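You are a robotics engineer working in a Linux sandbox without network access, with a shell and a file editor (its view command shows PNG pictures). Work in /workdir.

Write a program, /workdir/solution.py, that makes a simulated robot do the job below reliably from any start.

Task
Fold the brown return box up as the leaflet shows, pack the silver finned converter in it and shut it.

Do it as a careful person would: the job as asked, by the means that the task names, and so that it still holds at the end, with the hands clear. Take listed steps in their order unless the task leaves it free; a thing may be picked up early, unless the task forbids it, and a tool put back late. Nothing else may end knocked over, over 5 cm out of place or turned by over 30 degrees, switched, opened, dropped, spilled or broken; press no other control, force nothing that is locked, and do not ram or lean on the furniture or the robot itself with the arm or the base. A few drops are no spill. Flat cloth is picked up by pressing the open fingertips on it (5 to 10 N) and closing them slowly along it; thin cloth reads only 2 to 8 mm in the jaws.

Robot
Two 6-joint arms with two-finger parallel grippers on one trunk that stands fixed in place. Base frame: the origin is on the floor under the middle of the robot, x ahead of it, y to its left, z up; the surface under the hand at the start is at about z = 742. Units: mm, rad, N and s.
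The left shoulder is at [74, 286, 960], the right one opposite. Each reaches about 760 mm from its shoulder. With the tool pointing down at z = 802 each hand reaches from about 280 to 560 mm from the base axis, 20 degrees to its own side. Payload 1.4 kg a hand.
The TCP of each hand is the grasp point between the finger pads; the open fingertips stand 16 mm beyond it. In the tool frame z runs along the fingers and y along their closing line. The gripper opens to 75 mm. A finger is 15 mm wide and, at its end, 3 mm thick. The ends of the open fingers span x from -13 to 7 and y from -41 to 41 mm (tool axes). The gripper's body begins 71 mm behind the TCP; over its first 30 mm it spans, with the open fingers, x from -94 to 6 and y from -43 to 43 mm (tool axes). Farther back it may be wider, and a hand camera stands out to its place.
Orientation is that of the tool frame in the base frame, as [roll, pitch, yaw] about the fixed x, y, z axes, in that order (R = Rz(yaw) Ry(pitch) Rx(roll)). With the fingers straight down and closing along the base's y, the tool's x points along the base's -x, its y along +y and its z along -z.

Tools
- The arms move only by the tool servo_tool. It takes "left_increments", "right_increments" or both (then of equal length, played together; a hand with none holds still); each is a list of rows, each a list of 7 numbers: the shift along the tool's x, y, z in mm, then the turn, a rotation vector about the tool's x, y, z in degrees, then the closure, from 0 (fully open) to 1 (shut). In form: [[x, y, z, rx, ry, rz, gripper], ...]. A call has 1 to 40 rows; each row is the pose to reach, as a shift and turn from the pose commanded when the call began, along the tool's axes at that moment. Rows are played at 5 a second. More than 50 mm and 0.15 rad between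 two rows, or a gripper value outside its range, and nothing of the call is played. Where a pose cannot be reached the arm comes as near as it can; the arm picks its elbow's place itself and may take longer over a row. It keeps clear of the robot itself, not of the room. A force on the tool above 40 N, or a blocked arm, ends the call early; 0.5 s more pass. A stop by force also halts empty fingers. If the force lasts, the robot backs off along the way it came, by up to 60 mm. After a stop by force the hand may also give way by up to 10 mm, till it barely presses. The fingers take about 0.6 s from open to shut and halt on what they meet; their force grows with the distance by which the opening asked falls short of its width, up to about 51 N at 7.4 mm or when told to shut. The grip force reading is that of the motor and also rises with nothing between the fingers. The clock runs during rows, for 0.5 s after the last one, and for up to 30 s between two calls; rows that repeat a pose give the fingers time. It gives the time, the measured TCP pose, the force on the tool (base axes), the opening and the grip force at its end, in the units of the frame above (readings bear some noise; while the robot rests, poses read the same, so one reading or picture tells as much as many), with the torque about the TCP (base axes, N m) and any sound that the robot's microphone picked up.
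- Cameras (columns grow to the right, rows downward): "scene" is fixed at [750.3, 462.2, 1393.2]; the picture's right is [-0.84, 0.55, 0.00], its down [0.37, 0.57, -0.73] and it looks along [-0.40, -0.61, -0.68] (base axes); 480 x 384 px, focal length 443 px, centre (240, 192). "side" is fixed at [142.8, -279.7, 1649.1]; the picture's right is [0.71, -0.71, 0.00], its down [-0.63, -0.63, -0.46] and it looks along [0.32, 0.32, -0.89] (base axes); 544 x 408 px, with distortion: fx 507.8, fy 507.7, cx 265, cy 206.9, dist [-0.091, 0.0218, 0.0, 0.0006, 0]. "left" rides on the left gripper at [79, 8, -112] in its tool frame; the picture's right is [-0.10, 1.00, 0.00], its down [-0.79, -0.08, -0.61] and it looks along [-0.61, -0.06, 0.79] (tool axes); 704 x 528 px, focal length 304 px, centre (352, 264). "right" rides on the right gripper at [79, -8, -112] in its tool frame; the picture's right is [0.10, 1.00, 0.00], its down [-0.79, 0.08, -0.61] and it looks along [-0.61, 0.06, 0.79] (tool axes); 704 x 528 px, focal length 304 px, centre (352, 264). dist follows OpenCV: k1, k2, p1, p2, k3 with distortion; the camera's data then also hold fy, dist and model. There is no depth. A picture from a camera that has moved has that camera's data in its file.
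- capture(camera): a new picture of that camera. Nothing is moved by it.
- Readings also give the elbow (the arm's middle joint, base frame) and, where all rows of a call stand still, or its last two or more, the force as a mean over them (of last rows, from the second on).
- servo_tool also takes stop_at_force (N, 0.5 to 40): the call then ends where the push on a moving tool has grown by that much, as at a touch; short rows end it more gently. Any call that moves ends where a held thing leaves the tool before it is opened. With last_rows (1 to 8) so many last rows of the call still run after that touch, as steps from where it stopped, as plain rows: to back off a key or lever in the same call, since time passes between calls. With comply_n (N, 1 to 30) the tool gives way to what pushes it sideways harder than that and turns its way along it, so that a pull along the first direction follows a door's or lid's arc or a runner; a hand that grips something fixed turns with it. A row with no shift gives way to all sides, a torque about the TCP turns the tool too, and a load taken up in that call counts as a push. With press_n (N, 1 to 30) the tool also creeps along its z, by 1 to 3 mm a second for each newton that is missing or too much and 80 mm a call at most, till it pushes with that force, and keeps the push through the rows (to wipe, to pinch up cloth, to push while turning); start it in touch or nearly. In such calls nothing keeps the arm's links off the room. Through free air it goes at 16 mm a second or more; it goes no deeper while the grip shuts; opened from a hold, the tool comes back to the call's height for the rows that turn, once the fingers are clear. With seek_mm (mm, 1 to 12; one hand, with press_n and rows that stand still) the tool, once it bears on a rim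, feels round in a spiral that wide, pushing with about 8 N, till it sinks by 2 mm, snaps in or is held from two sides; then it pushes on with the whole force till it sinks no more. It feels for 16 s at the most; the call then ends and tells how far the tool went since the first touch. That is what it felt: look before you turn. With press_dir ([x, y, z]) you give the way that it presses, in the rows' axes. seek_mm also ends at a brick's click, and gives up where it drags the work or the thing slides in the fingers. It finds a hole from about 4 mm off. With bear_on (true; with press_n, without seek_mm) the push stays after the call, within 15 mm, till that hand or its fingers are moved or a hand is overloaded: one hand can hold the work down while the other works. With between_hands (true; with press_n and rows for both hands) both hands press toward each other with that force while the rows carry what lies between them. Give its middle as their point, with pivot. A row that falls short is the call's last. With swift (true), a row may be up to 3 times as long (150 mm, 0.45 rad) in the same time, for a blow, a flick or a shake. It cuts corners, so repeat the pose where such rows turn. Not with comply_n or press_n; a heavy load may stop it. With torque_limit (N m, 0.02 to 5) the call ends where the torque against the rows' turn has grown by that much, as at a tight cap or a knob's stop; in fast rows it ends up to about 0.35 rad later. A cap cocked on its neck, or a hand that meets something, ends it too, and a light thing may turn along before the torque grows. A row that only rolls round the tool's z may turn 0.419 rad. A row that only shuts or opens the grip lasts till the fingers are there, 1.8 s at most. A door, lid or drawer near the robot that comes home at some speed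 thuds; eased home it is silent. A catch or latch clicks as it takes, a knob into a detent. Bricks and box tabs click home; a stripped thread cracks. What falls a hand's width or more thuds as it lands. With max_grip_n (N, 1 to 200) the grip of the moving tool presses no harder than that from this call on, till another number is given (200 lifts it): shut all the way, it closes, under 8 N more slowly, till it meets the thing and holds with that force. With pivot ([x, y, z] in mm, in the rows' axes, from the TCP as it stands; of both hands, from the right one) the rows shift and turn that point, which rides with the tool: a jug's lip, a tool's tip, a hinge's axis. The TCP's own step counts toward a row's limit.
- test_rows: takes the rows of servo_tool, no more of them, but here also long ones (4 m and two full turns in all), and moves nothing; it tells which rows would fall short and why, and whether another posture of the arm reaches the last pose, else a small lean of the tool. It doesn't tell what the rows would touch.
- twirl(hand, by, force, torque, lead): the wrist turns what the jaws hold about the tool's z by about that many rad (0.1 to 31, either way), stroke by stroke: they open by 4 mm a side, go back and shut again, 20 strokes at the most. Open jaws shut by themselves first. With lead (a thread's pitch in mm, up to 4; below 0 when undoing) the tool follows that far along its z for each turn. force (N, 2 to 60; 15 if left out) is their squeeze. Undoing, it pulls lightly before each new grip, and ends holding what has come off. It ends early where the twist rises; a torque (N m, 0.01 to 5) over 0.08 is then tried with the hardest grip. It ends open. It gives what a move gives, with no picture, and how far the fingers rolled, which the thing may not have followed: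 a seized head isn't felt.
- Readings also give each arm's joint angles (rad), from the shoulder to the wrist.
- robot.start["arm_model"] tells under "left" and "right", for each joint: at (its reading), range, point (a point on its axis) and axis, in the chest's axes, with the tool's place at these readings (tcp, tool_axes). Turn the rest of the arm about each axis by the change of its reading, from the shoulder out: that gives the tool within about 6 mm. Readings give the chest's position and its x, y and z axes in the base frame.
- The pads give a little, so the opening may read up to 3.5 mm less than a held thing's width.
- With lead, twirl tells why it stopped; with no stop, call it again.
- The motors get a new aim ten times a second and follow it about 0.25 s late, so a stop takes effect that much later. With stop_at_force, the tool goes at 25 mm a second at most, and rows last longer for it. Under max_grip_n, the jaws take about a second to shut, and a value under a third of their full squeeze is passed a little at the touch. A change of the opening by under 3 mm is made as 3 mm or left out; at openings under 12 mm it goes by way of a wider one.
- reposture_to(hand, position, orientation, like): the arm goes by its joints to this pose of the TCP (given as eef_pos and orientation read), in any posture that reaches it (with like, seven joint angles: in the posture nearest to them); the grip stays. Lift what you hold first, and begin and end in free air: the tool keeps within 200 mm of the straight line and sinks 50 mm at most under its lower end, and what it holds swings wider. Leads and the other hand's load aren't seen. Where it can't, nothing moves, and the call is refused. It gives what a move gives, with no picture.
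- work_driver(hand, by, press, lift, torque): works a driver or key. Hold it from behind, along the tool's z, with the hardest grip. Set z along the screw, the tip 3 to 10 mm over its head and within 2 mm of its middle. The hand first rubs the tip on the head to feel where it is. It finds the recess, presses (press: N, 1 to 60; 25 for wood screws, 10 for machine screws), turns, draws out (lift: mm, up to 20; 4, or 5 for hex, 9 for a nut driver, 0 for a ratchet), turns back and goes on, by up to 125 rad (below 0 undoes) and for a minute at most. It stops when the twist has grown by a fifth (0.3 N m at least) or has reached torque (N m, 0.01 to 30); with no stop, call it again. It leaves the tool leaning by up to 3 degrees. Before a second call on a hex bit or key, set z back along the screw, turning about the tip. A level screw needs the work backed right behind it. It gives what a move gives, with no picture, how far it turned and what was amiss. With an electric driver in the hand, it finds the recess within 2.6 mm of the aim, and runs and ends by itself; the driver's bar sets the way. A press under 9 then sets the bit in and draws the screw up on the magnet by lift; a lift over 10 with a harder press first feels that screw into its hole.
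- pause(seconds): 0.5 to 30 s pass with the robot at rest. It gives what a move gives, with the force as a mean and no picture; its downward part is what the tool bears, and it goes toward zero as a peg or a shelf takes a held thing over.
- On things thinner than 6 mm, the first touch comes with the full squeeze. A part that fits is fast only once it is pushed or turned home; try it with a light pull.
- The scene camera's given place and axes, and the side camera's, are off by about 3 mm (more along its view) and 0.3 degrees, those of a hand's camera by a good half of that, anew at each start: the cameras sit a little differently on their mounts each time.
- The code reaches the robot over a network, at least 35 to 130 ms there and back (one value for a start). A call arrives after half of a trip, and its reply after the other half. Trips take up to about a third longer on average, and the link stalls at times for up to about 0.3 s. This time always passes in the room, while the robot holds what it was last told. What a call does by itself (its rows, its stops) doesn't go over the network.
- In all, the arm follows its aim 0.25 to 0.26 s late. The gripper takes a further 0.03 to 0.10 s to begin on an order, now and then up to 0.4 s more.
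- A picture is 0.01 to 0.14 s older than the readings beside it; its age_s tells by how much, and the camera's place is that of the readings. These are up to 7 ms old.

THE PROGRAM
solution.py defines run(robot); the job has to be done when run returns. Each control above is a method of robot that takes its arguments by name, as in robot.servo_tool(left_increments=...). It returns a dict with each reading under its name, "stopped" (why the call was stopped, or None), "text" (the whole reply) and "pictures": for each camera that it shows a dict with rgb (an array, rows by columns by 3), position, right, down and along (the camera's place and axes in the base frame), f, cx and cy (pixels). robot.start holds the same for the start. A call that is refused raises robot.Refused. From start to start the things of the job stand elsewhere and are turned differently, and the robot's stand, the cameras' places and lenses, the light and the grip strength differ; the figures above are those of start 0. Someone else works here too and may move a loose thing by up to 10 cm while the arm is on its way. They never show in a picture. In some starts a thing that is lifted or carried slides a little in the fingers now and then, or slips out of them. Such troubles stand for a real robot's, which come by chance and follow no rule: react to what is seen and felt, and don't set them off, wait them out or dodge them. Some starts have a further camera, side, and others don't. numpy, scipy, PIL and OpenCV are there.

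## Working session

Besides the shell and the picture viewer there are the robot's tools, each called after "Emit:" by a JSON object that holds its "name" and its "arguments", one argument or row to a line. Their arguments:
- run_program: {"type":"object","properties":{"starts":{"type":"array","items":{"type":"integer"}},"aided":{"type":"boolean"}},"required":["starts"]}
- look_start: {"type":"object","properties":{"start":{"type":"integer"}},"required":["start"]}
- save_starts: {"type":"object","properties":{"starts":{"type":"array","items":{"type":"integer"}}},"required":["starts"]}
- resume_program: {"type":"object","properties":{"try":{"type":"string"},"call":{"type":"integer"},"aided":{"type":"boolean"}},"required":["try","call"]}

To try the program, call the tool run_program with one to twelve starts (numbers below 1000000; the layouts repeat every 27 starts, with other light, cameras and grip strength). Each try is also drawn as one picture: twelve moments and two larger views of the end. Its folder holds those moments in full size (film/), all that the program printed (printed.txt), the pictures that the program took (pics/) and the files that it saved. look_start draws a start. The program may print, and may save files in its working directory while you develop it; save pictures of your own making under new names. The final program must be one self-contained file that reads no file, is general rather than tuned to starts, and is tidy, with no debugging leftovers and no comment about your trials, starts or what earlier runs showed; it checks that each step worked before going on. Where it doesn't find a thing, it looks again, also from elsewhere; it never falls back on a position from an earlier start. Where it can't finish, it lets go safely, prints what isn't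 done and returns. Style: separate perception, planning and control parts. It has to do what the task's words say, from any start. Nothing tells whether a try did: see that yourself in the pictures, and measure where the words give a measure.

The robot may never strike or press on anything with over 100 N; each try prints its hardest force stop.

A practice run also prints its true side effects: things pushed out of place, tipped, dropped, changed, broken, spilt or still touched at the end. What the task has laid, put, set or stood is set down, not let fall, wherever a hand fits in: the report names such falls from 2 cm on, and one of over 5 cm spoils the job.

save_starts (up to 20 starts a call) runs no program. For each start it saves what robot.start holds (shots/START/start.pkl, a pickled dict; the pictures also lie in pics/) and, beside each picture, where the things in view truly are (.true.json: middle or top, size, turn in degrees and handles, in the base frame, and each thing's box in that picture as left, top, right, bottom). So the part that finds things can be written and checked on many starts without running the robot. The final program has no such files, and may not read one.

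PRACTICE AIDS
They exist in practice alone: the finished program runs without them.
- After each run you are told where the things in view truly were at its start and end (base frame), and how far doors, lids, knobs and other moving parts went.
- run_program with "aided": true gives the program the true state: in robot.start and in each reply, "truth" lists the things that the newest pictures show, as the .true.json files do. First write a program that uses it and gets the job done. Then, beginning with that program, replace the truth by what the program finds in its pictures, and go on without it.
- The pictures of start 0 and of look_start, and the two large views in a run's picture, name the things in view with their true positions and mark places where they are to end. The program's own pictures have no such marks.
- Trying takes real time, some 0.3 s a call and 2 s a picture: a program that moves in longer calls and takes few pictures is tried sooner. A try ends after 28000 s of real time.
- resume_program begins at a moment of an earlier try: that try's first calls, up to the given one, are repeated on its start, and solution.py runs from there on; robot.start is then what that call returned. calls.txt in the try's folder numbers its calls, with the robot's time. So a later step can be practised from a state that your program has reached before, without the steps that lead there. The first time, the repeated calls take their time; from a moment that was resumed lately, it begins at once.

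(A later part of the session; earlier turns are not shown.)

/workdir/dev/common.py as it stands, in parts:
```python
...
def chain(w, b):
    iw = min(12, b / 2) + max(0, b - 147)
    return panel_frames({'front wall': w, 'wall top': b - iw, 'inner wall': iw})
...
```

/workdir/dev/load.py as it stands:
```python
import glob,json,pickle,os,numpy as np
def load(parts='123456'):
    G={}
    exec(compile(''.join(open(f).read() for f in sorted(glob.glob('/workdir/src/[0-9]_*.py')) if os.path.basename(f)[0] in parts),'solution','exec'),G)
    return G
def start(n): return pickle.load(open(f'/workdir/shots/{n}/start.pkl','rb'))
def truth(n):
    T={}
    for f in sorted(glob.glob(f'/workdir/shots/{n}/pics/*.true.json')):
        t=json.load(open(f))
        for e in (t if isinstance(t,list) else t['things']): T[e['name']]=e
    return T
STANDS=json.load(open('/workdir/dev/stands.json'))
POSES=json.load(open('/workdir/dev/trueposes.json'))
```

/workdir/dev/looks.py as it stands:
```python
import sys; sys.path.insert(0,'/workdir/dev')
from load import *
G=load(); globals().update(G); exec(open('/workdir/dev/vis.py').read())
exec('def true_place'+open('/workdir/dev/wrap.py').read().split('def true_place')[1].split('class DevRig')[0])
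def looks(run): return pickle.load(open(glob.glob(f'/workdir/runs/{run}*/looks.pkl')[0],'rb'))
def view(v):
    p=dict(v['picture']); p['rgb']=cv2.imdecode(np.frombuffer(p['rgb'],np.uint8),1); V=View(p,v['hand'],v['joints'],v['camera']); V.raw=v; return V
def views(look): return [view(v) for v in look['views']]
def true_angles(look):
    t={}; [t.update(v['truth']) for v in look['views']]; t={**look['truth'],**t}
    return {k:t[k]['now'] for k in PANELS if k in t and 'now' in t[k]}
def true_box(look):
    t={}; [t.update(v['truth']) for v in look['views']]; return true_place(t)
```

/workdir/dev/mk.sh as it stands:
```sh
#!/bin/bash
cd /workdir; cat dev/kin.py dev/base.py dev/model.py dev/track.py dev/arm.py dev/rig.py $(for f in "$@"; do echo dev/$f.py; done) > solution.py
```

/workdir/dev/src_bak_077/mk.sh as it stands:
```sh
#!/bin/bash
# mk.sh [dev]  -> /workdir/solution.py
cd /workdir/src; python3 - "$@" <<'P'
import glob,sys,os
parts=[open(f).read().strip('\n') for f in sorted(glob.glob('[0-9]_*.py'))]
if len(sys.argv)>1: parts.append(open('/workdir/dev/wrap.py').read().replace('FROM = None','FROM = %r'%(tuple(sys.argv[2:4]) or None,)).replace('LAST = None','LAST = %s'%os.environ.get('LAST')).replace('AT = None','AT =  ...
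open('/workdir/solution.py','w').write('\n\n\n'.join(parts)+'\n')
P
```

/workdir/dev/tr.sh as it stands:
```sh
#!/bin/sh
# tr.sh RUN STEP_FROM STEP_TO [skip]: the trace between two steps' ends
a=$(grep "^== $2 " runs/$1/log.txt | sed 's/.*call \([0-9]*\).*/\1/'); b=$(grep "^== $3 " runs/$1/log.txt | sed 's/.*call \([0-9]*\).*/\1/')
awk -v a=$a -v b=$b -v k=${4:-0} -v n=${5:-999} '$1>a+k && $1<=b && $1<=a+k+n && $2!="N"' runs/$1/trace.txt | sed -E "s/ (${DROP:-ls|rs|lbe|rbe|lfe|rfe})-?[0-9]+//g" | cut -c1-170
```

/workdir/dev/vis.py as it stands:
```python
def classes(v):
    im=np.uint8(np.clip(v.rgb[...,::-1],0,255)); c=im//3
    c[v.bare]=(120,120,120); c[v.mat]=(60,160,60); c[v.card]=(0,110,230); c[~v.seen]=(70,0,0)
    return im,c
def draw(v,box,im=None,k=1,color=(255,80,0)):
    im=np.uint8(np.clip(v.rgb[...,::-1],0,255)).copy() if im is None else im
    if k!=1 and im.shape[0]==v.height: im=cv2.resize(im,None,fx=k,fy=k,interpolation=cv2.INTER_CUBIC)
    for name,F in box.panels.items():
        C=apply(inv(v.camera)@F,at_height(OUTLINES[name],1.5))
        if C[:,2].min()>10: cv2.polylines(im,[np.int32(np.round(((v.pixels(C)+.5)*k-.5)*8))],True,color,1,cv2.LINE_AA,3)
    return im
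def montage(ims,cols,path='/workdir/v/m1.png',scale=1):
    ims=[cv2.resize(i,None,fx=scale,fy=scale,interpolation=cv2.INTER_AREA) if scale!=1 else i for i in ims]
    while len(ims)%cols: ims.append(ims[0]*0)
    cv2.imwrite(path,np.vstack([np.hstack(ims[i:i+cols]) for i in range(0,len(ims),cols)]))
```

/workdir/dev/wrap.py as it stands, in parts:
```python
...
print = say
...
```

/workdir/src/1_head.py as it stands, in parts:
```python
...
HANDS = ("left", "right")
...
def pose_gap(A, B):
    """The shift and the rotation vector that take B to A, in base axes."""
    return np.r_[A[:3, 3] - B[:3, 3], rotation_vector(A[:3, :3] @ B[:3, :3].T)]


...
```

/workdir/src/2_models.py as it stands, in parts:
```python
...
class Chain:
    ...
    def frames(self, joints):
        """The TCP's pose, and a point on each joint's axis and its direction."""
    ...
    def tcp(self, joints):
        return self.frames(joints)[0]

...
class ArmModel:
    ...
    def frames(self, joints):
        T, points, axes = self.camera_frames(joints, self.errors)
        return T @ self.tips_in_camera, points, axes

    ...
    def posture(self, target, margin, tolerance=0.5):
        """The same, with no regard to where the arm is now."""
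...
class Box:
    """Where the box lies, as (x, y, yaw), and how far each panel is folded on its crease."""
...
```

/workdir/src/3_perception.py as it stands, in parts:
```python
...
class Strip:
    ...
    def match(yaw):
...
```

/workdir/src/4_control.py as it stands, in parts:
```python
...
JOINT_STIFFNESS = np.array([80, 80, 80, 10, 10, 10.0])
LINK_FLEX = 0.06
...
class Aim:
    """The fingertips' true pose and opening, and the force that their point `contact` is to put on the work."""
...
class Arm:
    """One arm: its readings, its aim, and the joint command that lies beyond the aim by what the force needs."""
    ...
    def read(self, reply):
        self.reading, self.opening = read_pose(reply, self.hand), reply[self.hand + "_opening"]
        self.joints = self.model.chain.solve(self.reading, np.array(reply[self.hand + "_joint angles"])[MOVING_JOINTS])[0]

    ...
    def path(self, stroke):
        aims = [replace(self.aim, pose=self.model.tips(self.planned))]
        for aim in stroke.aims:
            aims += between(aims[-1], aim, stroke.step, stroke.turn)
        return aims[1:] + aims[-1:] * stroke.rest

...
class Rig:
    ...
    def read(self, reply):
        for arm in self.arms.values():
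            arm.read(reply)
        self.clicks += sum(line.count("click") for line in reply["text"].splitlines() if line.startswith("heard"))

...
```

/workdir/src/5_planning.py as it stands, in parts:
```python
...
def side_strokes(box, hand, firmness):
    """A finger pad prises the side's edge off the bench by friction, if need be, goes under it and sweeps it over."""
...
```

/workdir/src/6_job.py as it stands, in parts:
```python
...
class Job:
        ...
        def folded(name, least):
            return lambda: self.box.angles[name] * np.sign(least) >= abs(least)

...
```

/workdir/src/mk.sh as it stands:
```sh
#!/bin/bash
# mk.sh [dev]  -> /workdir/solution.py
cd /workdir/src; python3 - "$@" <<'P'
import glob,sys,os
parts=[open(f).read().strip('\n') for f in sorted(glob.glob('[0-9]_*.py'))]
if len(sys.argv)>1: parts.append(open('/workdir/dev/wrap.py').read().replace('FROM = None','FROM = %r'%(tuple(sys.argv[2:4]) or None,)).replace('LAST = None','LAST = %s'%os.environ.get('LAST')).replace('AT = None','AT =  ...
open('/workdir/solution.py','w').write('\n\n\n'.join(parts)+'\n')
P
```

```bash
cd /workdir && sed -i 's/V.raw=v; return V/V.rec=v; return V/' dev/looks.py; grep -n "\.raw" dev/*.py | cut -c1-120; sed -n 1,27p runs/078_start132/log.txt | cut -c1-200; echo; DROP=xx dev/tr.sh 078_start118 3 4 | head -70
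```

```text
   call 1 left joints allow a turn about the tool's z of: [2.269, -2.094]
   call 2 right joints allow a turn about the tool's z of: [1.396, -2.618]
   call 5 left joints allow a turn about the tool's z of: [1.745, -2.443]
   call 6 right joints allow a turn about the tool's z of: [1.396, -2.793]
   call 9 right joints allow a turn about the tool's z of: [1.571, -2.793]
   call 10 left joints allow a turn about the tool's z of: [0.175, -4.014]
   call 12 left joints allow a turn about the tool's z of: [0.175, -4.014]
   call 14 left joints allow a turn about the tool's z of: [0.698, -3.665]
   call 52 right joints allow a turn about the tool's z of: [3.84, -0.349]
   call 54 right joints allow a turn about the tool's z of: [0.0, -0.349]
  sightings 42 misses [2.4, 4.3, 5.5]
  strip [184.6, 634.6, -89.8, 345.2] {'left': [-0.4, -0.3, 0.7, 5.1, 1.8, 1.0, 0.4, 1.0, 14.2], 'right': [0.8, 0.7, 0.1, 1.6, -0.4, 4.0, 0.9, -0.4, 15.2]}
  look 1 (call 100) [316.4, 168.5, 30.8] misfit 0.02 err [-19.0, 5.1, 0.9]  
== 0 find the blank and calibrate the arms on it: ok, attempts 1, call 100, t 156
  converter 2 [400.1, -56.0, 18.0] score 2.85 true ([403.0, -53.0, 752.0], -163.0, 0)
  converter 3 [398.2, -43.5, 18.0] score 3.12 true ([403.0, -53.0, 752.0], -163.0, 0)
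  converter 4 [554.9, -61.0, -1.0] score 2.97 true ([559.0, -54.0, 752.0], 179.0, 0)
  look 5 (call 131) [316.4, 168.5, 30.8] misfit 0.01 err [-19.0, 5.1, 0.9]  
== 1 put the converter out of the way: ok, attempts 1, call 131, t 218
  look 6 (call 143) [352.5, 107.3, 13.1] misfit 0.01 err [-17.3, 5.7, 0.7]  
  look 7 (call 154) [357.8, 99.1, 6.9] misfit 0.02 err [-17.8, 6.3, 0.8]  
== 2 lay the blank straight: ok, attempts 2, call 154, t 282
  look 8 (call 157) [359.0, 97.9, 7.0] misfit 0.01 err [-16.6, 5.1, 0.9] ls 0/1 
  look 9 (call 160) [359.3, 98.2, 7.0] misfit 0.01 err [-16.3, 5.4, 0.9] ls 0/1 
  look 10 (call 171) [358.5, 99.4, 6.9] misfit 0.02 err [-17.3, 5.8, 0.8] ls 69/70 
== 3 fold up the left side: ok, attempts 1, call 171, t 322
  look 11 (call 177) [358.1, 99.8, 6.9] misfit 0.01 err [-17.7, 5.8, 1.0] rs 0/0 

160 r aim (0 -55 3) is (0 -54 4) open 44.6 F[1.4 3.2 -1.3] o[0.9 0.3 -1.7] | [363.0, 94.8, 0.8] ls71
161 r aim (0 -55 3) is (0 -54 4) open 44.6 F[0.2 -0.3 0.3] o[0.2 -0.5 -0.8] | [363.0, 94.8, 0.8] ls71
162 r aim (-4 -80 105) is (-5 -80 100) open 44.6 F[-0.3 -0.8 -1.9] o[-0.3 -0.2 -0.4] | [363.0, 94.8, 0.8] ls71
163 r aim (-33 -165 165) is (-35 -165 162) open 0.0 F[-0.3 0.7 -0.6] o[-0.2 0.1 -0.7] | [363.0, 94.7, 0.7] ls71
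164 l aim (0 52 70) is (3 54 72) open 45.1 F[1.1 1.3 0.7] o[-0.7 -0.3 -1.4] | [363.0, 94.8, 0.8] ls71
166 l aim (0 52 14) is (2 54 16) open 45.1 F[-0.8 0.7 1.0] o[-0.7 0.4 -0.3] | [363.0, 94.8, 0.8] ls71
167 l aim (0 52 3) is (-2 55 2) open 45.1 F[1.3 7.8 21.2] o[-1.2 -0.2 -0.5] | [363.0, 94.8, 0.8] ls71
169 r aim (0 -130 70) is (0 -130 71) open 29.9 F[-0.8 -1.6 0.6] o[1.5 7.1 20.4] | [363.0, 94.6, 0.7] ls71
170 r aim (0 -129 14) is (1 -127 18) open 29.9 F[0.4 0.8 0.0] o[1.6 6.1 20.5] | [363.0, 94.4, 0.7] ls71
171 r aim (0 -127 1) is (-1 -129 1) open 29.9 F[1.0 0.0 2.9] o[0.3 6.7 19.3] | [363.0, 94.4, 0.7] ls71
172 r aim (2 -105 3) is (2 -105 3) open 29.9 F[1.0 -1.3 -0.7] o[0.6 0.3 1.5] | [363.0, 93.8, 0.8] ls71
173 r aim (2 -105 3) is (3 -103 3) open 29.9 F[0.6 0.0 0.8] o[-0.3 0.8 1.5] | [363.0, 93.8, 0.8] ls71
174 r aim (2 -105 3) is (5 -97 4) open 45.1 F[0.2 0.9 0.5] o[1.0 1.1 0.6] | [363.0, 93.8, 0.8] ls71
175 r aim (2 -110 105) is (4 -105 103) open 45.1 F[-2.2 0.5 -1.1] o[-0.8 1.6 -0.5] | [363.0, 93.8, 0.8] ls71
176 l aim (-2 49 6) is (-2 49 6) open 45.1 F[0.5 0.2 0.3] o[-0.1 0.2 -1.2] | [363.0, 93.8, 0.8] ls71
177 l aim (-2 49 6) is (-2 49 6) open 45.1 F[0.2 0.4 0.6] o[-1.2 0.2 -0.7] | [363.0, 93.8, 0.8] ls71
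178 l aim (-6 76 105) is (-10 79 99) open 45.1 F[-0.6 -0.9 -2.8] o[-0.6 0.1 -0.8] | [363.0, 93.8, 0.8] ls71
180 l aim (-37 164 165) is (-38 163 165) open 0.0 F[-1.5 -0.7 -0.3] o[-1.0 -0.4 -0.6] | [363.0, 93.8, 0.8] ls71
182 r aim (-33 -166 165) is (-31 -164 162) open 0.0 F[2.2 0.9 1.2] o[-1.0 -0.9 -0.8] | [363.0, 93.7, 0.7] ls71
185 l aim (0 52 70) is (1 54 71) open 45.1 F[-1.8 1.3 1.6] o[2.3 1.8 0.6] | [363.0, 93.8, 0.8] ls71
187 l aim (0 52 14) is (1 51 17) open 45.1 F[-0.4 1.0 1.3] o[1.1 2.0 0.3] | [363.0, 93.8, 0.8] ls71
188 l aim (0 52 3) is (-1 53 3) open 45.1 F[0.3 6.4 21.9] o[1.8 1.8 0.8] | [363.0, 93.8, 0.8] ls71
190 r aim (0 -130 70) is (-1 -132 70) open 29.9 F[-1.9 -2.3 0.2] o[0.7 5.6 21.7] | [363.0, 93.6, 0.7] ls71
191 r aim (0 -129 14) is (1 -126 17) open 29.9 F[-0.4 0.3 1.3] o[0.8 5.3 22.1] | [363.0, 93.4, 0.7] ls71
192 r aim (0 -127 1) is (-1 -128 1) open 29.9 F[-1.3 -0.4 4.5] o[0.0 4.8 21.3] | [363.0, 93.4, 0.7] ls71
193 r aim (0 -117 0) is (2 -118 1) open 31.5 F[-2.5 -18.7 3.8] o[-1.2 6.1 22.4] | [363.0, 93.4, 0.7] ls71
194 r aim (-1 -107 16) is (-1 -107 16) open 29.9 F[-0.9 -1.1 0.1] o[0.8 1.3 0.7] | [363.2, 93.4, 0.9] ls71 rs5
195 r aim (-1 -107 16) is (3 -98 17) open 29.9 F[-0.3 -0.5 -0.1] o[-0.3 0.2 0.1] | [363.4, 93.2, 1.1] ls71 rs5
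196 r aim (-1 -107 16) is (4 -96 17) open 45.1 F[0.6 -0.5 -0.9] o[0.7 0.7 1.3] | [363.4, 93.2, 1.1] ls71 rs5
197 r aim (-1 -111 105) is (2 -102 101) open 45.1 F[-0.6 -0.5 -0.4] o[-0.9 0.0 1.7] | [363.4, 93.2, 1.1] ls71 rs5
198 l aim (-1 47 7) is (-1 47 7) open 45.1 F[-0.3 -0.1 1.2] o[-0.1 -0.4 -1.5] | [363.4, 93.2, 1.1] ls71 rs5
199 l aim (-1 47 7) is (-1 47 7) open 45.1 F[0.1 0.7 -0.1] o[0.0 -0.1 -0.2] | [363.4, 93.2, 1.1] ls71 rs5
200 l aim (-5 75 105) is (-9 76 100) open 45.1 F[0.9 1.2 -2.0] o[0.0 0.0 -0.3] | [363.4, 93.2, 1.1] ls71 rs5
202 l aim (-37 165 165) is (-38 162 164) open 0.0 F[-1.5 -1.5 -0.4] o[-0.4 0.5 -1.8] | [363.4, 93.2, 1.1] ls71 rs5
204 r aim (-33 -165 165) is (-32 -164 165) open 0.0 F[1.7 2.0 0.6] o[-1.6 -1.0 -0.1] | [363.2, 93.2, 1.1] ls71 rs5
207 l aim (0 52 70) is (2 52 73) open 45.1 F[0.6 0.4 1.3] o[3.2 1.7 0.7] | [363.4, 93.2, 1.1] ls71 rs5
209 l aim (0 52 14) is (2 52 15) open 45.1 F[0.4 0.3 -0.7] o[2.2 0.6 -0.2] | [363.4, 93.2, 1.1] ls71 rs5
210 l aim (0 52 3) is (-1 54 2) open 45.1 F[0.4 6.2 21.8] o[1.6 1.8 -0.7] | [363.2, 93.2, 1.1] ls71 rs5
212 r aim (0 -130 70) is (-1 -131 73) open 30.1 F[-1.9 -1.5 0.8] o[0.1 4.4 21.2] | [363.2, 93.2, 1.1] ls71 rs5
213 r aim (0 -129 14) is (1 -127 20) open 30.1 F[1.2 0.0 0.4] o[1.1 5.4 20.9] | [363.2, 92.8, 1.1] ls71 rs5
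214 r aim (0 -127 1) is (-4 -130 1) open 29.9 F[0.3 -0.3 1.9] o[-0.2 4.7 20.7] | [363.2, 92.8, 1.1] ls71 rs3
215 r aim (-1 -106 3) is (-1 -106 3) open 30.1 F[0.4 0.4 -0.3] o[0.6 0.8 0.5] | [363.2, 92.4, 0.9] ls71 rs4
216 r aim (-1 -106 3) is (1 -103 3) open 30.1 F[0.6 -0.1 1.2] o[-0.3 -0.2 0.7] | [363.2, 92.4, 0.9] ls71 rs4
217 r aim (-1 -106 3) is (2 -97 5) open 45.1 F[-0.6 0.8 0.5] o[-1.0 0.8 0.2] | [363.4, 92.6, 0.9] ls71 rs4
218 r aim (-1 -111 105) is (0 -107 101) open 45.1 F[-5.1 -4.1 -1.4] o[-0.6 0.2 -0.1] | [363.4, 92.6, 0.9] ls71 rs4
219 l aim (0 47 7) is (0 47 7) open 45.1 F[0.1 0.7 0.7] o[-0.1 1.1 -1.1] | [363.4, 92.6, 0.9] ls71 rs4
220 l aim (0 47 7) is (0 47 7) open 45.1 F[0.6 1.2 0.0] o[-1.1 0.0 -1.8] | [363.4, 92.6, 0.9] ls71 rs4
221 l aim (-4 75 105) is (-8 78 101) open 45.1 F[-1.3 -0.9 -2.6] o[0.0 -0.3 -1.8] | [363.0, 92.6, 0.7] ls71 rs4
223 l aim (-36 165 165) is (-36 164 164) open 0.0 F[-2.3 -2.0 -1.0] o[-0.1 -0.3 -0.4] | [363.0, 92.6, 0.7] ls71 rs4
225 r aim (-34 -165 165) is (-35 -166 163) open 0.0 F[1.3 2.0 0.5] o[-1.3 -0.3 -0.1] | [363.0, 92.7, 0.7] ls71 rs4
228 l aim (0 52 70) is (2 54 71) open 45.1 F[0.0 0.0 1.4] o[1.1 1.1 0.6] | [363.0, 92.6, 0.7] ls71 rs4
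230 l aim (0 52 14) is (0 54 16) open 45.1 F[-1.6 0.5 1.4] o[1.4 1.9 0.5] | [363.0, 92.6, 0.7] ls71 rs4
231 l aim (0 52 3) is (-1 54 3) open 45.1 F[0.0 4.7 20.8] o[1.7 1.1 -0.1] | [363.0, 92.6, 0.7] ls71 rs4
233 r aim (0 -130 70) is (-2 -132 71) open 29.9 F[-2.5 -1.2 -0.3] o[-0.3 5.9 21.2] | [363.0, 92.4, 0.7] ls71 rs4
234 r aim (0 -129 14) is (3 -128 15) open 29.9 F[-0.8 -0.5 0.4] o[-0.6 4.9 20.0] | [363.0, 92.4, 0.7] ls71 rs4
235 r aim (0 -127 1) is (0 -130 1) open 29.9 F[0.9 -0.2 3.3] o[-0.2 4.0 21.3] | [363.0, 92.2, 0.8] ls71 rs2
236 r aim (0 -117 0) is (4 -117 1) open 31.5 F[-1.8 -17.6 2.4] o[-1.1 6.7 23.6] | [363.2, 92.4, 0.9] ls71 rs4
237 r aim (0 -114 22) is (17 -4 56) open 29.9 F[-0.7 -0.5 0.1] o[-0.7 6.0 20.8] | [363.6, 92.4, 0.9] ls71 rs62
238 r aim (0 -130 16) is (1 -125 13) open 29.9 F[2.3 1.9 0.5] o[-0.7 5.7 21.1] | [363.4, 92.2, 1.1] ls71 rs44
239 r aim (0 -114 0) is (0 -101 5) open 29.9 F[-1.1 -0.7 1.6] o[-0.1 5.6 20.8] | [363.4, 91.8, 1.1] ls71 rs46
240 r aim (0 -57 19) is (2 -56 28) open 29.9 F[-2.2 -3.6 4.9] o[-0.5 4.7 20.9] | [363.4, 91.6, 0.9] ls71 rs136 rfe-3 rbe-3
241 r aim (0 -100 75) is (-3 -100 71) open 29.9 F[-0.6 0.2 -3.1] o[-1.2 5.2 20.8] | [363.4, 91.4, 0.9] ls71 rs72
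242 r aim (-33 -165 165) is (-34 -165 165) open 0.0 F[0.7 1.4 0.4] o[-0.7 5.8 21.4] | [363.4, 91.4, 0.9] ls71 rs72
```

```bash
cd /workdir && cat > dev/sidestats.py <<'P'
import glob,re,sys,os
for d in sorted(glob.glob('runs/07[0-9]_start*')+glob.glob('runs/06[5-9]_start*')+glob.glob('runs/0[89]*_start*')):
    if not os.path.exists(d+'/trace.txt'): continue
    log=open(d+'/log.txt').read()
    ends={int(m[1]):(int(m[2]),int(m[3])) for m in re.finditer(r'== (\d+) .*attempts (\d+), call (\d+)',log)}
    if not all(k in ends for k in (2,3,4)): continue
    tr=[l for l in open(d+'/trace.txt')]
    out=[]
    for k,h in ((3,'l'),(4,'r')):
        s=f'{h} n={ends[k][0]} '
        for l in tr:
            m=re.match(r'(\d+) (\w) aim \((.*?)\) is \((.*?)\) open \S+ F\[(.*?)\]',l)
            if m and ends[k-1][1]<int(m[1])<=ends[k][1] and m[2]==h:
                a=[int(x) for x in m[3].split()]; b=[int(x) for x in m[4].split()]
                ang=re.search(r' %ss(-?\d+)'%h,l); ang=ang[1] if ang else '0'
                if abs(abs(a[1])-117)<=1 and a[2]==0: s+='P(%d,%d|%.0f) '%(abs(b[1]),b[2],abs(float(m[5].split()[1])))
                if abs(abs(a[1])-114)<=1 and a[2]==22: s+='L(%d,%d)%s '%(abs(b[1]),b[2],ang)
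        out.append(s)
    print(d[5:].replace('start',''),'%-50s'%out[0],out[1])
P
python3 dev/sidestats.py
```

```text
Traceback (most recent call last):
  File "/workdir/dev/sidestats.py", line 4, in <module>
    log=open(d+'/log.txt').read()
        ~~~~^^^^^^^^^^^^^^
FileNotFoundError: [Errno 2] No such file or directory: 'runs/065_start1/log.txt'
```

```bash
cd /workdir && sed -i "s#if not os.path.exists(d+'/trace.txt'): continue#if not (os.path.exists(d+'/trace.txt') and os.path.exists(d+'/log.txt')): continue#" dev/sidestats.py && python3 dev/sidestats.py
```

```text
070_54 l n=1 P(117,0|20) L(24,46)43                       r n=1 P(115,1|18) L(22,49)46 
070_55 l n=1 P(117,0|20) L(32,46)46                       r n=1 P(118,1|20) L(10,56)41 
070_60 l n=1 P(116,1|19) L(48,40)55                       r n=1 P(116,0|22) L(5,61)35 
070_62 l n=1 P(117,0|20) L(107,27)46                      r n=1 P(116,0|19) L(6,54)45 
070_63 l n=1 P(117,1|20) L(33,45)46                       r n=1 P(117,1|23) L(4,61)41 
070_66 l n=1 P(116,0|19) L(34,44)47                       r n=1 P(116,1|20) L(6,55)42 
070_79 l n=1 P(119,1|19) L(109,26)44                      r n=1 P(117,1|19) L(111,22)34 
070_80 l n=1 P(116,0|19) L(40,34)67                       r n=2 P(117,1|20) P(117,0|20) L(0,65)60 
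073_83 l n=1 P(117,1|17) L(34,46)46                       r n=1 P(117,1|21) L(32,47)52 
073_86 l n=1 P(117,0|19) L(31,46)46                       r n=1 P(116,2|22) L(12,54)43 
073_88 l n=1 P(116,0|16) L(30,42)47                       r n=1 P(115,2|15) L(109,23)34 
073_91 l n=1 P(119,0|18) L(34,37)63                       r n=1 P(118,0|18) L(1,64)39 
073_94 l n=1 P(118,3|19) L(112,23)34                      r n=1 P(117,0|19) L(7,61)41 
073_95 l n=1 P(111,-1|17) L(102,25)43                     r n=1 P(113,0|20) L(6,56)37 
074_111 l n=1 P(118,1|18) L(106,29)50                      r n=1 P(118,0|20) L(7,59)41 
074_112 l n=1 P(117,0|19) L(32,47)47                       r n=1 P(117,1|18) L(7,58)42 
074_119 l n=1 P(116,1|19) L(59,41)73                       r n=1 P(117,1|21) L(20,52)45 
074_123 l n=1 P(116,0|19) L(32,39)47                       r n=1 P(117,1|19) L(111,22)34 
074_124 l n=1 P(116,0|18) L(32,46)47                       r n=1 P(116,1|19) L(12,54)39 
074_125 l n=2 P(117,0|18) L(33,47)46                       r n=2 P(118,2|22) P(118,2|21) L(7,45)64 
074_127 l n=1 P(117,0|20) L(90,37)77                       r n=1 P(116,1|21) L(7,57)42 
078_118 l n=1 P(118,0|19) L(35,39)62                       r n=3 P(118,1|19) P(117,1|18) L(4,56)62 
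078_128 l n=1 P(115,0|18) L(51,31)128                      r n=1 P(116,-3|20) L(1,60)41 
078_129 l n=1 P(117,-1|20) L(39,40)48                      r n=1 P(118,1|17) L(5,61)38 
078_130 l n=1 P(117,0|19) L(33,41)48                       r n=1 P(119,-1|19) L(5,62)42 
078_131 l n=1 P(116,1|19) L(55,30)135                      r n=1 P(117,1|21) L(8,59)43 
078_132 l n=1 P(116,-1|17) L(34,45)46                      r n=1 P(115,1|22) L(11,53)44 
078_149 l n=1 P(114,-1|17) L(30,47)46                      r n=1 P(115,0|19) L(7,53)42 
```

```bash
cd /workdir && cat > /tmp/lead.py <<'P'
import sys; sys.path.insert(0,'/workdir/dev')
from load import *
G=load(); globals().update(G)
def arms_of(S):
    out={}
    for h in HANDS:
        a=Arm(S['start'],h); d=dict(S['arms'][h]); a.model.errors,a.model.tips_in_camera=d.pop('errors'),d.pop('tips'); a.aim=Aim(**d.pop('aim')); vars(a).update(d); out[h]=a
    return out
if __name__=='__main__':
  for run in ['078_start118','074_start125','070_start80','078_start129','078_start130','078_start132','074_start111','073_start86']:
    S=pickle.load(open(f'runs/{run}/state_3.pkl','rb')); A=arms_of(S); box=Box(*S['box']).folded({'left side':0,'right side':0})
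    s=run
    for h in HANDS:
        st=side_strokes(box,h,18); a=A[h]; s+=' | '+h
        for aim in (st[2].aims[-1], st[3].aims[0], st[3].aims[6], st[3].aims[-1]):
            j=a.model.posture(aim.pose,0.02); T,p,ax=a.model.chain.frames(j)
            lead=(1+LINK_FLEX)*np.cross(ax,aim.point-p)@aim.force/1000/JOINT_STIFFNESS
            g=pose_gap(a.model.chain.tcp(j+lead),T); s+=' %.0f/%.2f/%.2f'%(norm(g[:3]),norm(g[3:]),abs(lead).max())
    print(s)
P
python3 /tmp/lead.py
```

```text
078_start118 | left 85/0.35/0.33 75/0.31/0.29 84/0.34/0.32 81/0.33/0.31 | right 124/0.46/0.33 111/0.41/0.28 127/0.45/0.29 118/0.43/0.30
074_start125 | left 88/0.36/0.31 78/0.31/0.28 87/0.35/0.31 83/0.34/0.30 | right 113/0.41/0.28 102/0.37/0.24 117/0.41/0.27 109/0.39/0.26
070_start80 | left 81/0.34/0.34 71/0.30/0.29 78/0.32/0.32 77/0.32/0.32 | right 125/0.46/0.35 114/0.41/0.30 132/0.47/0.31 121/0.44/0.32
078_start129 | left 79/0.34/0.32 71/0.30/0.29 80/0.34/0.32 76/0.32/0.31 | right 119/0.45/0.32 107/0.40/0.27 122/0.44/0.27 113/0.43/0.29
078_start130 | left 85/0.35/0.34 74/0.30/0.29 82/0.33/0.32 80/0.32/0.31 | right 129/0.48/0.36 116/0.42/0.30 133/0.47/0.31 123/0.45/0.32
078_start132 | left 92/0.37/0.31 82/0.33/0.27 91/0.36/0.30 88/0.35/0.29 | right 112/0.40/0.27 101/0.36/0.24 116/0.40/0.28 108/0.38/0.26
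074_start111 | left 91/0.37/0.33 80/0.32/0.28 88/0.35/0.31 86/0.34/0.30 | right 115/0.43/0.30 104/0.38/0.25 118/0.43/0.26 110/0.41/0.27
073_start86 | left 90/0.37/0.31 80/0.32/0.27 89/0.36/0.30 86/0.35/0.29 | right 107/0.39/0.27 97/0.35/0.25 112/0.40/0.28 104/0.38/0.26
```

```bash
cd /workdir && cat dev/fake2.py; grep -h "blocked" runs/07[0-9]_*/log.txt | grep Trying | cut -c1-110 | sort | uniq -c; grep -h "40 N" runs/07[0-9]_*/log.txt | grep "Trying\|Drawing" | cut -c1-110 | sort | uniq -c
```

```text
"""Dry run of the job's motions with perfect arms and no pictures: reach and clearance."""
import sys; sys.path.insert(0,'/workdir/dev')
from load import *
G=load(); globals().update(G)
exec(open('/workdir/dev/clear.py').read().split('def arm_points')[0])
def arm_points(m,q):
    _,P,_=m.chain.frames(q+m.errors[:6]); seg=lambda a,b:[a+(b-a)*t for t in np.linspace(0,1,8)]
    return np.array(seg(P[2],P[3])+seg(P[3],P[4])+seg(P[4],P[5]))
def wrist_points(m,q):
    T,P,A=m.chain.frames(q+m.errors[:6]); off=P[4]-P[5]; a=A[4]*np.sign(off@A[4])
    return np.array([P[4]+a*t for t in (-38,-20,0,15,30,42)]+[P[3]+(P[4]-P[3])*t for t in (0,.5)])
def scenery_gap(P,stand):
    L=P-[*stand,740]
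    boxes=[((305,525,0),(455,660,89)),((340,540,0),(440,655,106)),((300,690,0),(450,820,130)),((150,-112,0),(270,-8,26)),((45,-115,0),(115,-45,27)),((140,-323,0),(270,-140,108))]
    return min(((450+.55*L[:,2]-L[:,0])*.87).min(),min(np.linalg.norm(np.maximum(np.maximum(np.array(lo)-L,L-hi),0),axis=1).min() for lo,hi in boxes))
def box_gap(P,box):
    best=1e9
    for name,F in box.panels.items():
        L=apply(inv(F),P); poly=OUTLINES[name]; lo,hi=np.r_[poly.min(0),0],np.r_[poly.max(0),3]
        best=min(best,np.linalg.norm(np.maximum(np.maximum(lo-L,L-hi),0),axis=1).min())
    return best
class Robot:
    class Refused(Exception): pass
    def __init__(s,n): s.start=start(n)
class FakeRig(Rig):
    hopping=False
    def hop(s,hand,aim):
        s.hopping=True; Rig.hop(s,hand,aim); s.hopping=False
    def play(s,hand,path,grip=None):
        arm=s.arms[hand]; rows=arm.rows(path); s.rows+=len(rows); o=s.arms[OTHER[hand]]; s.calls+=1
        Ho=apply(o.model.tips(o.planned),hand_points(o.aim.opening)); Ao=arm_points(o.model,o.planned); to,ta=cKDTree(Ho),cKDTree(Ao)
        w=dict(wrist=1e9,wshelf=1e9,cmd=1e9,hands=1e9,shelf=1e9,table=1e9,joint=1e9,scenery=1e9,box=1e9,conv=1e9)
        for aim,q,c in rows[::-1][::2]:
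            L=hand_points(aim.opening); H=apply(arm.model.tips(q),L); A=arm_points(arm.model,q)
            w['table']=min(w['table'],H[L[:,2]<-30,2].min()-740); w['shelf']=min(w['shelf'],np.hypot(np.maximum(H[:,0]-165,0),np.maximum(H[:,2]-855,0)).min())
            w['scenery']=min(w['scenery'],scenery_gap(H,s.stand)); ch=arm.model.chain; w['joint']=min(w['joint'],np.degrees(np.minimum(c-ch.low,ch.high-c).min()))
            W=wrist_points(arm.model,q); w['wrist']=min(w['wrist'],scenery_gap(W,s.stand)-31); w['wshelf']=min(w['wshelf'],np.hypot(np.maximum(W[:,0]-165,0),np.maximum(W[:,2]-855,0)).min()-31)
            w['hands']=min(w['hands'],to.query(H)[0].min(),to.query(A)[0].min()-40,ta.query(H)[0].min()-40,ta.query(A)[0].min()-70)
            Hc=apply(arm.model.chain.tcp(c)@FINGERTIPS,L); w['cmd']=min(w['cmd'],np.hypot(np.maximum(Hc[:,0]-165,0),np.maximum(Hc[:,2]-855,0)).min())
            if s.hopping: w['box']=min(w['box'],box_gap(H,s.job.box))
            if 'converter' not in s.goal and s.job.converter is not None and not s.job.packed:
                Lc=np.abs(apply(inv(on_table(s.job.converter)),H)-(0,0,12)); w['conv']=min(w['conv'],norm(np.maximum(Lc-(58,25,12),0),axis=1).min())
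        bad={k:round(v) for k,v in w.items() if v<dict(wrist=25,wshelf=20,cmd=12,hands=12,shelf=12,table=6,joint=0,scenery=10,box=12,conv=10)[k]}
        short=max(norm(pose_gap(a.pose,arm.model.tips(q))*POSE_WEIGHTS) for a,q,c in rows)
        if short>4: bad['short']=-round(short)
        lead=max(norm(pose_gap(arm.model.chain.tcp(c),arm.model.chain.tcp(q))[:3]) for a,q,c in rows); dq=max(np.abs(c-q).max() for a,q,c in rows)
        if lead>114 or dq>.38: bad['lead']=-round(lead); bad['dq']=-round(float(dq),2)
        for k,v in bad.items(): s.bad[k]=min(s.bad.get(k,(1e9,)),(v,hand[0]+('hop' if s.hopping else 'run'),np.round(apply(inv(s.job.box.frame),rows[-1][0].point)).astype(int).tolist()))
        arm.reached(rows[-1]); arm.joints=arm.commanded=arm.planned
        thick=49.6 if 'converter' in s.goal else 6 if 'crease' in s.goal and hand=='left' and 'front' not in s.goal else 8.7 if s.job.holds.get(hand) is on_front_wall or ('roll' in s.goal and hand=='right') else 0 if hand in s.job.holds else 2
        arm.opening=max(arm.aim.opening,thick); s.clicks=2*(hand=='left' and arm.aim.force[2]<-18 and arm.aim.point[2]>775) or s.clicks
        if 'converter' in s.goal and arm.aim.force[2]==-3: s.job.true_converter=np.r_[arm.aim.point[:2],wrap(place_of(arm.aim.pose)[2],180)]
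    def regain(s,hand): pass
    def view(s,hand): return None
class FakeJob(Job):
    def look(s): s.views_from(s.box.place,*LOOKOUTS[0])
    def calibrate(s):
        s.views_from(WORK_CENTRE,130,200,WIDE_OPEN); s.box=Box(s.true_box); s.views_from(s.box.place,*LOOKOUTS[0],WIDE_OPEN)
        for hand in HANDS:
            s.rig.hop(OTHER[hand],aside(OTHER[hand],s.box.place)); aims=calibration_aims(s.models[hand],hand,s.box)
            if len(aims)<20: print('   only',len(aims),'views')
            for aim in aims: s.rig.hop(hand,aim)
            s.rig.hop(hand,perch(hand,s.box.place))
        s.views_from(s.box.place,*LOOKOUTS[0],WIDE_OPEN); e,y=s.rig.stand; s.strip=Strip(e,e+450,y,y+435); s.sites=choose_sites(s.strip)
        for h,a in s.arms.items(): a.recalibrate(ERR[h],None)
G['find_converter']=lambda *a: job.true_converter
for n in map(int,sys.argv[1:]):
    rng=np.random.default_rng(n); ERR={h:np.r_[rng.normal(0,2*DEG,6)*float(os.environ.get('E',0)),np.zeros(20)] for h in HANDS}
    job=FakeJob(Robot(n)); rig=job.rig; rig.__class__=FakeRig; rig.job,rig.stand,rig.rows,rig.calls=job,STANDS[str(n%27)],0,0
    p=POSES[n%27]; job.true_box=np.array([p[0],p[1],np.degrees(p[2])]); c=truth(n)['silver finned converter']; job.true_converter=np.array([*c['centre'][:2],wrap(c['yaw'],180)])
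    print('start',n,rig.stand)
    for step in job.steps():
        rig.goal=step.goal; rig.bad={}; ok=job.achieve(step)
        if rig.bad: print('   !!',step.goal[:28],rig.bad)
        if not ok or job.attempt>2: print('  ',step.goal,ok,'attempts',job.attempt,{k:round(job.box.angles[k]) for k in step.panels})
        if not ok: break
      3 Trying to fold up the right side: stopped in row 15 (right hand): the arm was blocked (hand on something outsi
      2 Trying to fold up the right side: stopped in row 9 (right hand): the arm was blocked (hand on something outsid
      1 Trying to shut the lid: stopped in row 11 (left hand): the arm was blocked; the commanded pose is now the meas
      1 Trying to shut the lid: stopped in row 8 (left hand): the arm was blocked; the commanded pose is now the measu
      1 Drawing back the right hand: stopped in row 5 (right hand): the force on the tool passed its limit at 40 N (th
      2 Drawing back the right hand: stopped in row 6 (right hand): the force on the tool passed its limit at 40 N (th
      1 Trying to fold up the left side: stopped in row 12 (left hand): the force on the tool passed its limit at 40 N
      1 Trying to roll the inner wall in and its tabs into their slots: stopped in row 6 (right hand): the force on th
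```

```bash
cd /workdir && src/mk.sh dev && python3 dev/fake2.py 10 2>&1 | cut -c1-260; sed -n 56,84p runs/078_start149/log.txt | cut -c1-190;  DROP='lbe|rbe' dev/tr.sh 078_start149 11 12 | head -48
```

```text
start 10 [150, -150]
   !! fold up the right side {'lead': (-118, 'rrun', [0, -114, 22]), 'dq': (-0.3, 'rrun', [0, -117, 0])}
   !! roll the inner wall in and i {'short': (-4, 'rrun', [-46, 4, 105])}
   !! fold in the left back ear {'lead': (-118, 'rrun', [-35, -10, 40]), 'dq': (-0.28, 'rrun', [-35, -10, 40])}
   !! fold the left wing {'box': (8, 'lhop', [148, 114, 107])}
   !! fold the flap {'lead': (-118, 'rrun', [-35, -10, 40]), 'dq': (-0.3, 'rrun', [-35, -10, 40])}
   !! shut the lid {'lead': (-118, 'rrun', [-35, -10, 40]), 'dq': (-0.3, 'rrun', [-35, -10, 40])}
  look 34 (call 328) [390.7, 82.1, 90.3] misfit 0.01 err [-22.5, 4.1, 0.3] ls 74/74 rs 69/74 lbe -36/-38 rbe -45/-60 fw 0/1 wt 0/0 iw 0/? 
  look 35 (call 331) [390.3, 82.1, 90.7] misfit 0.01 err [-21.9, 3.1, 0.7] ls 80/80 rs 84/83 lbe -36/-37 rbe -62/-62 fw 0/1 wt 0/0 iw 4/? 
  look 36 (call 341) [390.3, 87.8, 91.6] misfit 0.01 err [-22.5, 3.6, 0.5] ls 81/80 rs 83/83 lbe -37/-38 rbe -69/-68 fw 36/36 wt 2/1 iw 0/? 
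== 10 lift the front wall: ok, attempts 1, call 341, t 742
  look 37 (call 357) [389.1, 89.0, 91.8] misfit 0.01 err [-23.5, 4.2, 0.9] ls 81/81 rs 84/83 lbe -40/-41 rbe -69/-68 fw 53/54 wt 32/35 iw 8/2 
== 11 crease the front wall's top: ok, attempts 1, call 357, t 774
   STOP call 382 stopped in row 6 (right hand): the force on the tool passed its limit at 40 N (the readings are from after the
   call 382 heard: click, click
   call 382 stops so far: 1, the hardest at 40 N
Trying to roll the inner wall in and its tabs into their slots: stopped in row 6 (right hand): the force on the tool passed its limit at 40 N (the readings are from after the stop); the comm
   call 383 stops so far: 1, the hardest at 40 N
   call 384 stops so far: 1, the hardest at 40 N
   call 385 stops so far: 1, the hardest at 40 N
   call 386 stops so far: 1, the hardest at 40 N
   STOP call 388 stopped in row 5 (right hand): the force on the tool passed its limit at 40 N (the readings are from after the
Drawing back the right hand: stopped in row 5 (right hand): the force on the tool passed its limit at 40 N (the readings are from after the stop); the commanded pose is now the measured one.
   STOP call 391 stopped in row 6 (right hand): the force on the tool passed its limit at 40 N (the readings are from after the
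Drawing back the right hand: stopped in row 6 (right hand): the force on the tool passed its limit at 40 N (the readings are from after the stop); the commanded pose is now the measured one.
   STOP call 394 stopped in row 6 (right hand): the force on the tool passed its limit at 40 N (the readings are from after the
Drawing back the right hand: stopped in row 6 (right hand): the force on the tool passed its limit at 40 N (the readings are from after the stop); the commanded pose is now the measured one.
  look 38 (call 400) [400.2, 95.2, 92.7] misfit 0.00 err [-21.9, 3.1, 0.5] ls 93/88 rs 89/? lbe -43/-41 rbe -68/? fw 88/89 wt 90/80 iw 56/99 
== 12 roll the inner wall in and its tabs into their slots: ok, attempts 1, call 400, t 854
== 13 press the tabs till they click: ok, attempts 0, call 400, t 854
  look 39 (call 404) [399.5, 95.6, 92.6] misfit 0.00 err [-22.6, 3.5, 0.3]  
  look 40 (call 411) [398.8, 93.3, 92.6] misfit 0.01 err [-23.0, 3.9, 0.6]  
  look 41 (call 414) [367.3, 84.0, 90.0] misfit 0.00 err [-22.5, 0.6, 0.3]  
  look 42 (call 416) [367.3, 85.6, 90.2] misfit 0.00 err [-22.5, 2.2, 0.5]  
== 14 draw the box within reach: ok, attempts 1, call 416, t 886
  look 43 (call 421) [366.3, 85.6, 90.5] misfit 0.01 err [-22.9, 2.6, 0.5] lbe -40/-41 
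358 r aim (-109 12 108) is (-109 10 112) open 41.7 F[0.0 0.6 1.5] o[1.0 -0.1 24.3] | [412.6, 84.8, 90.9] ls81 rs83 lfe86 rfe85 fw54 wt35
359 r aim (-44 12 64) is (-45 12 64) open 41.7 F[-3.1 -2.2 0.3] o[2.0 0.5 24.2] | [412.6, 84.8, 90.9] ls81 rs83 lfe87 rfe88 fw79 wt40
360 r aim (-29 12 59) is (-31 13 59) open 41.7 F[-1.5 -3.0 2.1] o[1.1 1.1 23.5] | [412.6, 84.8, 90.9] ls81 rs83 lfe92 rfe90 fw88 wt48 iw4
361 r aim (-28 11 59) is (-29 12 58) open 41.7 F[-1.4 -3.2 2.0] o[2.3 -0.7 23.7] | [412.6, 84.8, 90.9] ls81 rs83 lfe95 rfe92 fw90 wt48 iw4
362 r aim (-20 11 53) is (-24 12 53) open 41.7 F[0.8 -2.0 3.9] o[1.1 0.0 24.5] | [412.6, 84.8, 90.9] ls81 rs83 lfe99 rfe97 fw91 wt57 iw6
363 r aim (-18 11 53) is (-23 12 52) open 41.7 F[-1.9 -3.5 3.5] o[1.9 -0.4 24.5] | [412.6, 84.8, 90.9] ls82 rs83 lfe100 rfe98 fw91 wt59 iw7
364 r aim (-14 11 46) is (-22 12 46) open 42.1 F[-2.5 -3.7 6.8] o[1.8 -0.2 23.8] | [412.6, 84.8, 90.9] ls82 rs84 lfe102 rfe99 fw91 wt66 iw13
365 r aim (-11 11 46) is (-21 12 44) open 41.7 F[-1.9 -3.1 7.2] o[1.6 0.9 24.1] | [412.6, 84.8, 90.9] ls83 rs84 lfe102 rfe100 fw91 wt68 iw14
366 r aim (-8 11 39) is (-20 12 42) open 39.0 F[-1.7 -1.9 9.5] o[0.2 0.4 24.1] | [412.6, 84.8, 90.9] ls85 rs85 lfe102 rfe102 fw91 wt73 iw17
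367 r aim (-5 11 37) is (-20 12 41) open 39.0 F[-1.8 -3.5 9.1] o[0.9 -0.6 25.0] | [412.6, 84.8, 90.9] ls85 rs85 lfe103 rfe102 fw91 wt73 iw18
368 r aim (-4 11 27) is (-21 12 39) open 36.3 F[-1.8 -1.4 10.7] o[0.4 -0.5 24.7] | [412.6, 84.8, 90.9] ls86 rs86 lfe102 rfe101 fw91 wt74 iw22
369 r aim (-2 11 21) is (-21 12 36) open 36.3 F[-1.8 -2.8 11.5] o[0.4 0.5 24.8] | [412.6, 84.8, 90.9] ls87 rs86 lfe102 rfe101 fw91 wt72 iw32
370 r aim (-51 12 6) is (-50 15 1) open 30.8 F[-4.9 -5.7 3.6] o[1.5 -0.5 24.0] | [412.6, 84.8, 90.9] ls90 rs90 lfe90 rfe90 fw88 wt97 iw46
371 r aim (-51 12 7) is (-51 14 3) open 15.2 F[-0.6 -0.9 -1.8] o[0.7 0.1 24.0] | [412.8, 85.0, 91.3] ls87 rs87 lfe89 rfe89 fw89 wt74 iw97
372 r aim (-46 12 16) is (-26 -9 24) open 14.8 F[-4.4 -3.2 -3.0] o[0.9 1.3 25.1] | [412.6, 85.0, 91.2] ls87 rs87 lfe89 rfe89 fw89 wt74 iw97
373 r aim (-46 12 18) is (-28 -10 17) open 9.4 F[-20.9 -17.6 -0.7] o[1.6 1.8 25.6] | [415.0, 88.2, 93.3] ls88 rs88 lfe90 rfe90 fw90 wt71 iw109
374 r aim (-28 -10 17) is (-40 3 1) open 9.4 F[5.9 6.7 -0.1] o[1.6 1.4 24.5] | [415.2, 89.0, 93.5] ls88 rs88 lfe90 rfe90 fw90 wt71 iw109
375 l aim (27 10 75) is (28 12 71) open 0.0 F[2.6 1.2 -2.9] o[4.8 4.1 0.3] | [415.8, 89.0, 93.5] ls88 rs88 lfe90 rfe90 fw90 wt74 iw106
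376 l aim (35 45 90) is (35 46 88) open 0.0 F[1.4 -1.0 -1.0] o[3.5 2.7 0.1] | [416.0, 89.0, 93.5] ls88 rs88 lfe90 rfe90 fw90 wt75 iw106
377 l aim (-25 58 64) is (-23 56 67) open 0.0 F[1.7 1.5 1.3] o[5.3 4.9 1.4] | [416.0, 90.0, 93.5] ls88 rs88 lfe90 rfe90 fw90 wt75 iw106
378 l aim (-52 58 54) is (-50 59 55) open 0.0 F[-0.6 0.8 1.4] o[2.3 3.1 0.0] | [416.2, 90.0, 93.5] ls88 rs88 lfe90 rfe90 fw90 wt75 iw106
379 l aim (-54 57 53) is (-52 58 54) open 0.0 F[-1.0 0.8 1.3] o[2.0 1.4 0.0] | [416.2, 90.0, 93.5] ls88 rs88 lfe90 rfe90 fw90 wt75 iw106
380 l aim (-52 58 41) is (-53 60 41) open 0.0 F[0.7 -0.2 14.3] o[2.3 2.7 -1.1] | [416.8, 90.0, 93.5] ls88 rs88 lfe90 rfe90 fw90 wt75 iw105
381 l aim (-52 58 41) is (-53 60 41) open 0.0 F[0.9 0.0 13.3] o[1.8 1.7 -1.3] | [416.8, 90.0, 93.5] ls88 rs88 lfe90 rfe90 fw90 wt75 iw105
382 r aim (-39 1 3) is (-39 1 3) open 9.4 F[7.4 5.8 -1.4] o[1.0 0.0 0.6] | [419.4, 89.6, 91.8] ls88 rs88 lfe90 rfe90 fw90 wt80 iw100
383 l aim (-54 59 47) is (-53 58 44) open 0.0 F[-1.4 -0.2 2.1] o[7.1 6.2 -0.6] | [421.6, 91.2, 91.8] ls88 rs88 lfe90 rfe90 fw90 wt80 iw100
384 l aim (-54 59 47) is (-53 58 44) open 0.0 F[-0.5 0.7 1.4] o[6.6 5.4 -1.4] | [421.6, 91.2, 91.8] ls88 rs88 lfe90 rfe90 fw90 wt80 iw100
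385 l aim (-18 66 105) is (-17 71 94) open 0.0 F[4.1 -0.4 -4.7] o[4.2 3.4 -0.8] | [421.6, 91.2, 91.8] ls88 rs88 lfe90 rfe90 fw90 wt80 iw100
386 r aim (-39 1 3) is (-36 -2 5) open 9.4 F[4.2 4.1 -0.9] o[0.2 0.0 -1.3] | [421.8, 91.4, 91.9] ls88 rs88 lfe90 rfe90 fw90 wt80 iw100
387 r aim (-39 1 3) is (-34 -5 12) open 45.2 F[-4.6 -3.2 0.6] o[0.1 -0.5 -0.6] | [421.6, 92.0, 92.0] ls88 rs88 lfe90 rfe90 fw89 wt80 iw99
388 r aim (-33 -8 13) is (-33 -8 13) open 45.2 F[7.1 5.7 -0.2] o[0.7 0.3 -0.7] | [422.2, 92.0, 92.2] ls88 rs88 lfe90 rfe90 fw89 wt80 iw99
389 r aim (-33 -8 13) is (-36 -5 3) open 45.2 F[6.6 6.6 -1.8] o[0.2 0.0 -0.1] | [422.2, 92.0, 92.2] ls88 rs88 lfe90 rfe90 fw89 wt80 iw99
390 r aim (-33 -8 13) is (-36 -5 3) open 45.2 F[7.0 5.6 -1.4] o[-0.4 -0.5 0.2] | [422.2, 92.0, 92.2] ls88 rs88 lfe90 rfe90 fw89 wt80 iw99
391 r aim (-32 -16 29) is (-32 -16 29) open 45.2 F[5.2 4.5 -0.9] o[1.6 0.2 -1.5] | [422.2, 92.0, 92.2] ls88 rs88 lfe90 rfe90 fw89 wt80 iw99
392 r aim (-32 -16 29) is (-34 -14 25) open 45.2 F[6.2 5.2 -1.3] o[-0.2 0.1 -0.1] | [422.2, 92.0, 92.2] ls88 rs88 lfe90 rfe90 fw89 wt80 iw99
393 r aim (-32 -16 29) is (-34 -14 25) open 45.2 F[6.4 4.7 -1.0] o[0.8 0.3 0.0] | [422.2, 92.0, 92.2] ls88 rs88 lfe90 rfe90 fw89 wt80 iw99
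394 r aim (-35 -19 38) is (-35 -19 38) open 45.2 F[-0.2 -0.6 -1.2] o[0.9 0.2 -0.1] | [422.2, 92.0, 92.2] ls88 rs88 lfe90 rfe90 fw89 wt80 iw99
396 l aim (166 30 165) is (163 32 162) open 0.0 F[-0.1 -0.2 -0.6] o[3.0 3.1 -0.7] | [422.2, 92.0, 92.2] ls88 rs88 lfe90 rfe90 fw89 wt80 iw99
398 r aim (-164 40 165) is (-164 41 162) open 0.0 F[2.5 1.6 0.8] o[0.9 0.0 -1.2] | [422.1, 92.0, 92.2] ls88 lfe90 rfe90 fw89 wt80 iw99
```

```bash
cd /workdir && ls runs/078_start149 | head -50; sed -n 370,374p runs/078_start149/calls.txt | cut -c1-400; grep -n "call 37[0-9]\|call 36[0-9]" runs/078_start149/log.txt | head; sed -n 1,14p runs/078_start149/log.txt | tail -4 | cut -c1-250
```

```text
calls.txt
film
film.png
log.txt
looks.pkl
pics
printed.txt
solution.py
state_0.pkl
state_1.pkl
state_10.pkl
state_11.pkl
state_12.pkl
state_13.pkl
state_14.pkl
state_15.pkl
state_16.pkl
state_17.pkl
state_18.pkl
state_19.pkl
state_2.pkl
state_20.pkl
state_21.pkl
state_22.pkl
state_23.pkl
state_24.pkl
state_25.pkl
state_26.pkl
state_27.pkl
state_3.pkl
state_4.pkl
state_5.pkl
state_6.pkl
state_7.pkl
state_8.pkl
state_9.pkl
trace.txt
370 801.6 s servo_tool
371 804.9 s servo_tool
372 806.4 s servo_tool
373 808.4 s servo_tool
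374 809.8 s servo_tool
  sightings 42 misses [2.8, 4.3, 5.1]
  strip [124.2, 594.2, -94.0, 341.0] {'left': [-0.5, -0.3, 0.5, 5.9, 0.1, 1.7, -0.1, 0.1, 15.3], 'right': [0.1, 0.5, 0.4, 4.1, -1.4, -2.6, -0.7, 1.1, 18.7]}
  look 1 (call 100) [371.0, 138.2, 28.1] misfit 0.02 err [-24.2, 1.6, 0.6]  
== 0 find the blank and calibrate the arms on it: ok, attempts 1, call 100, t 162
```

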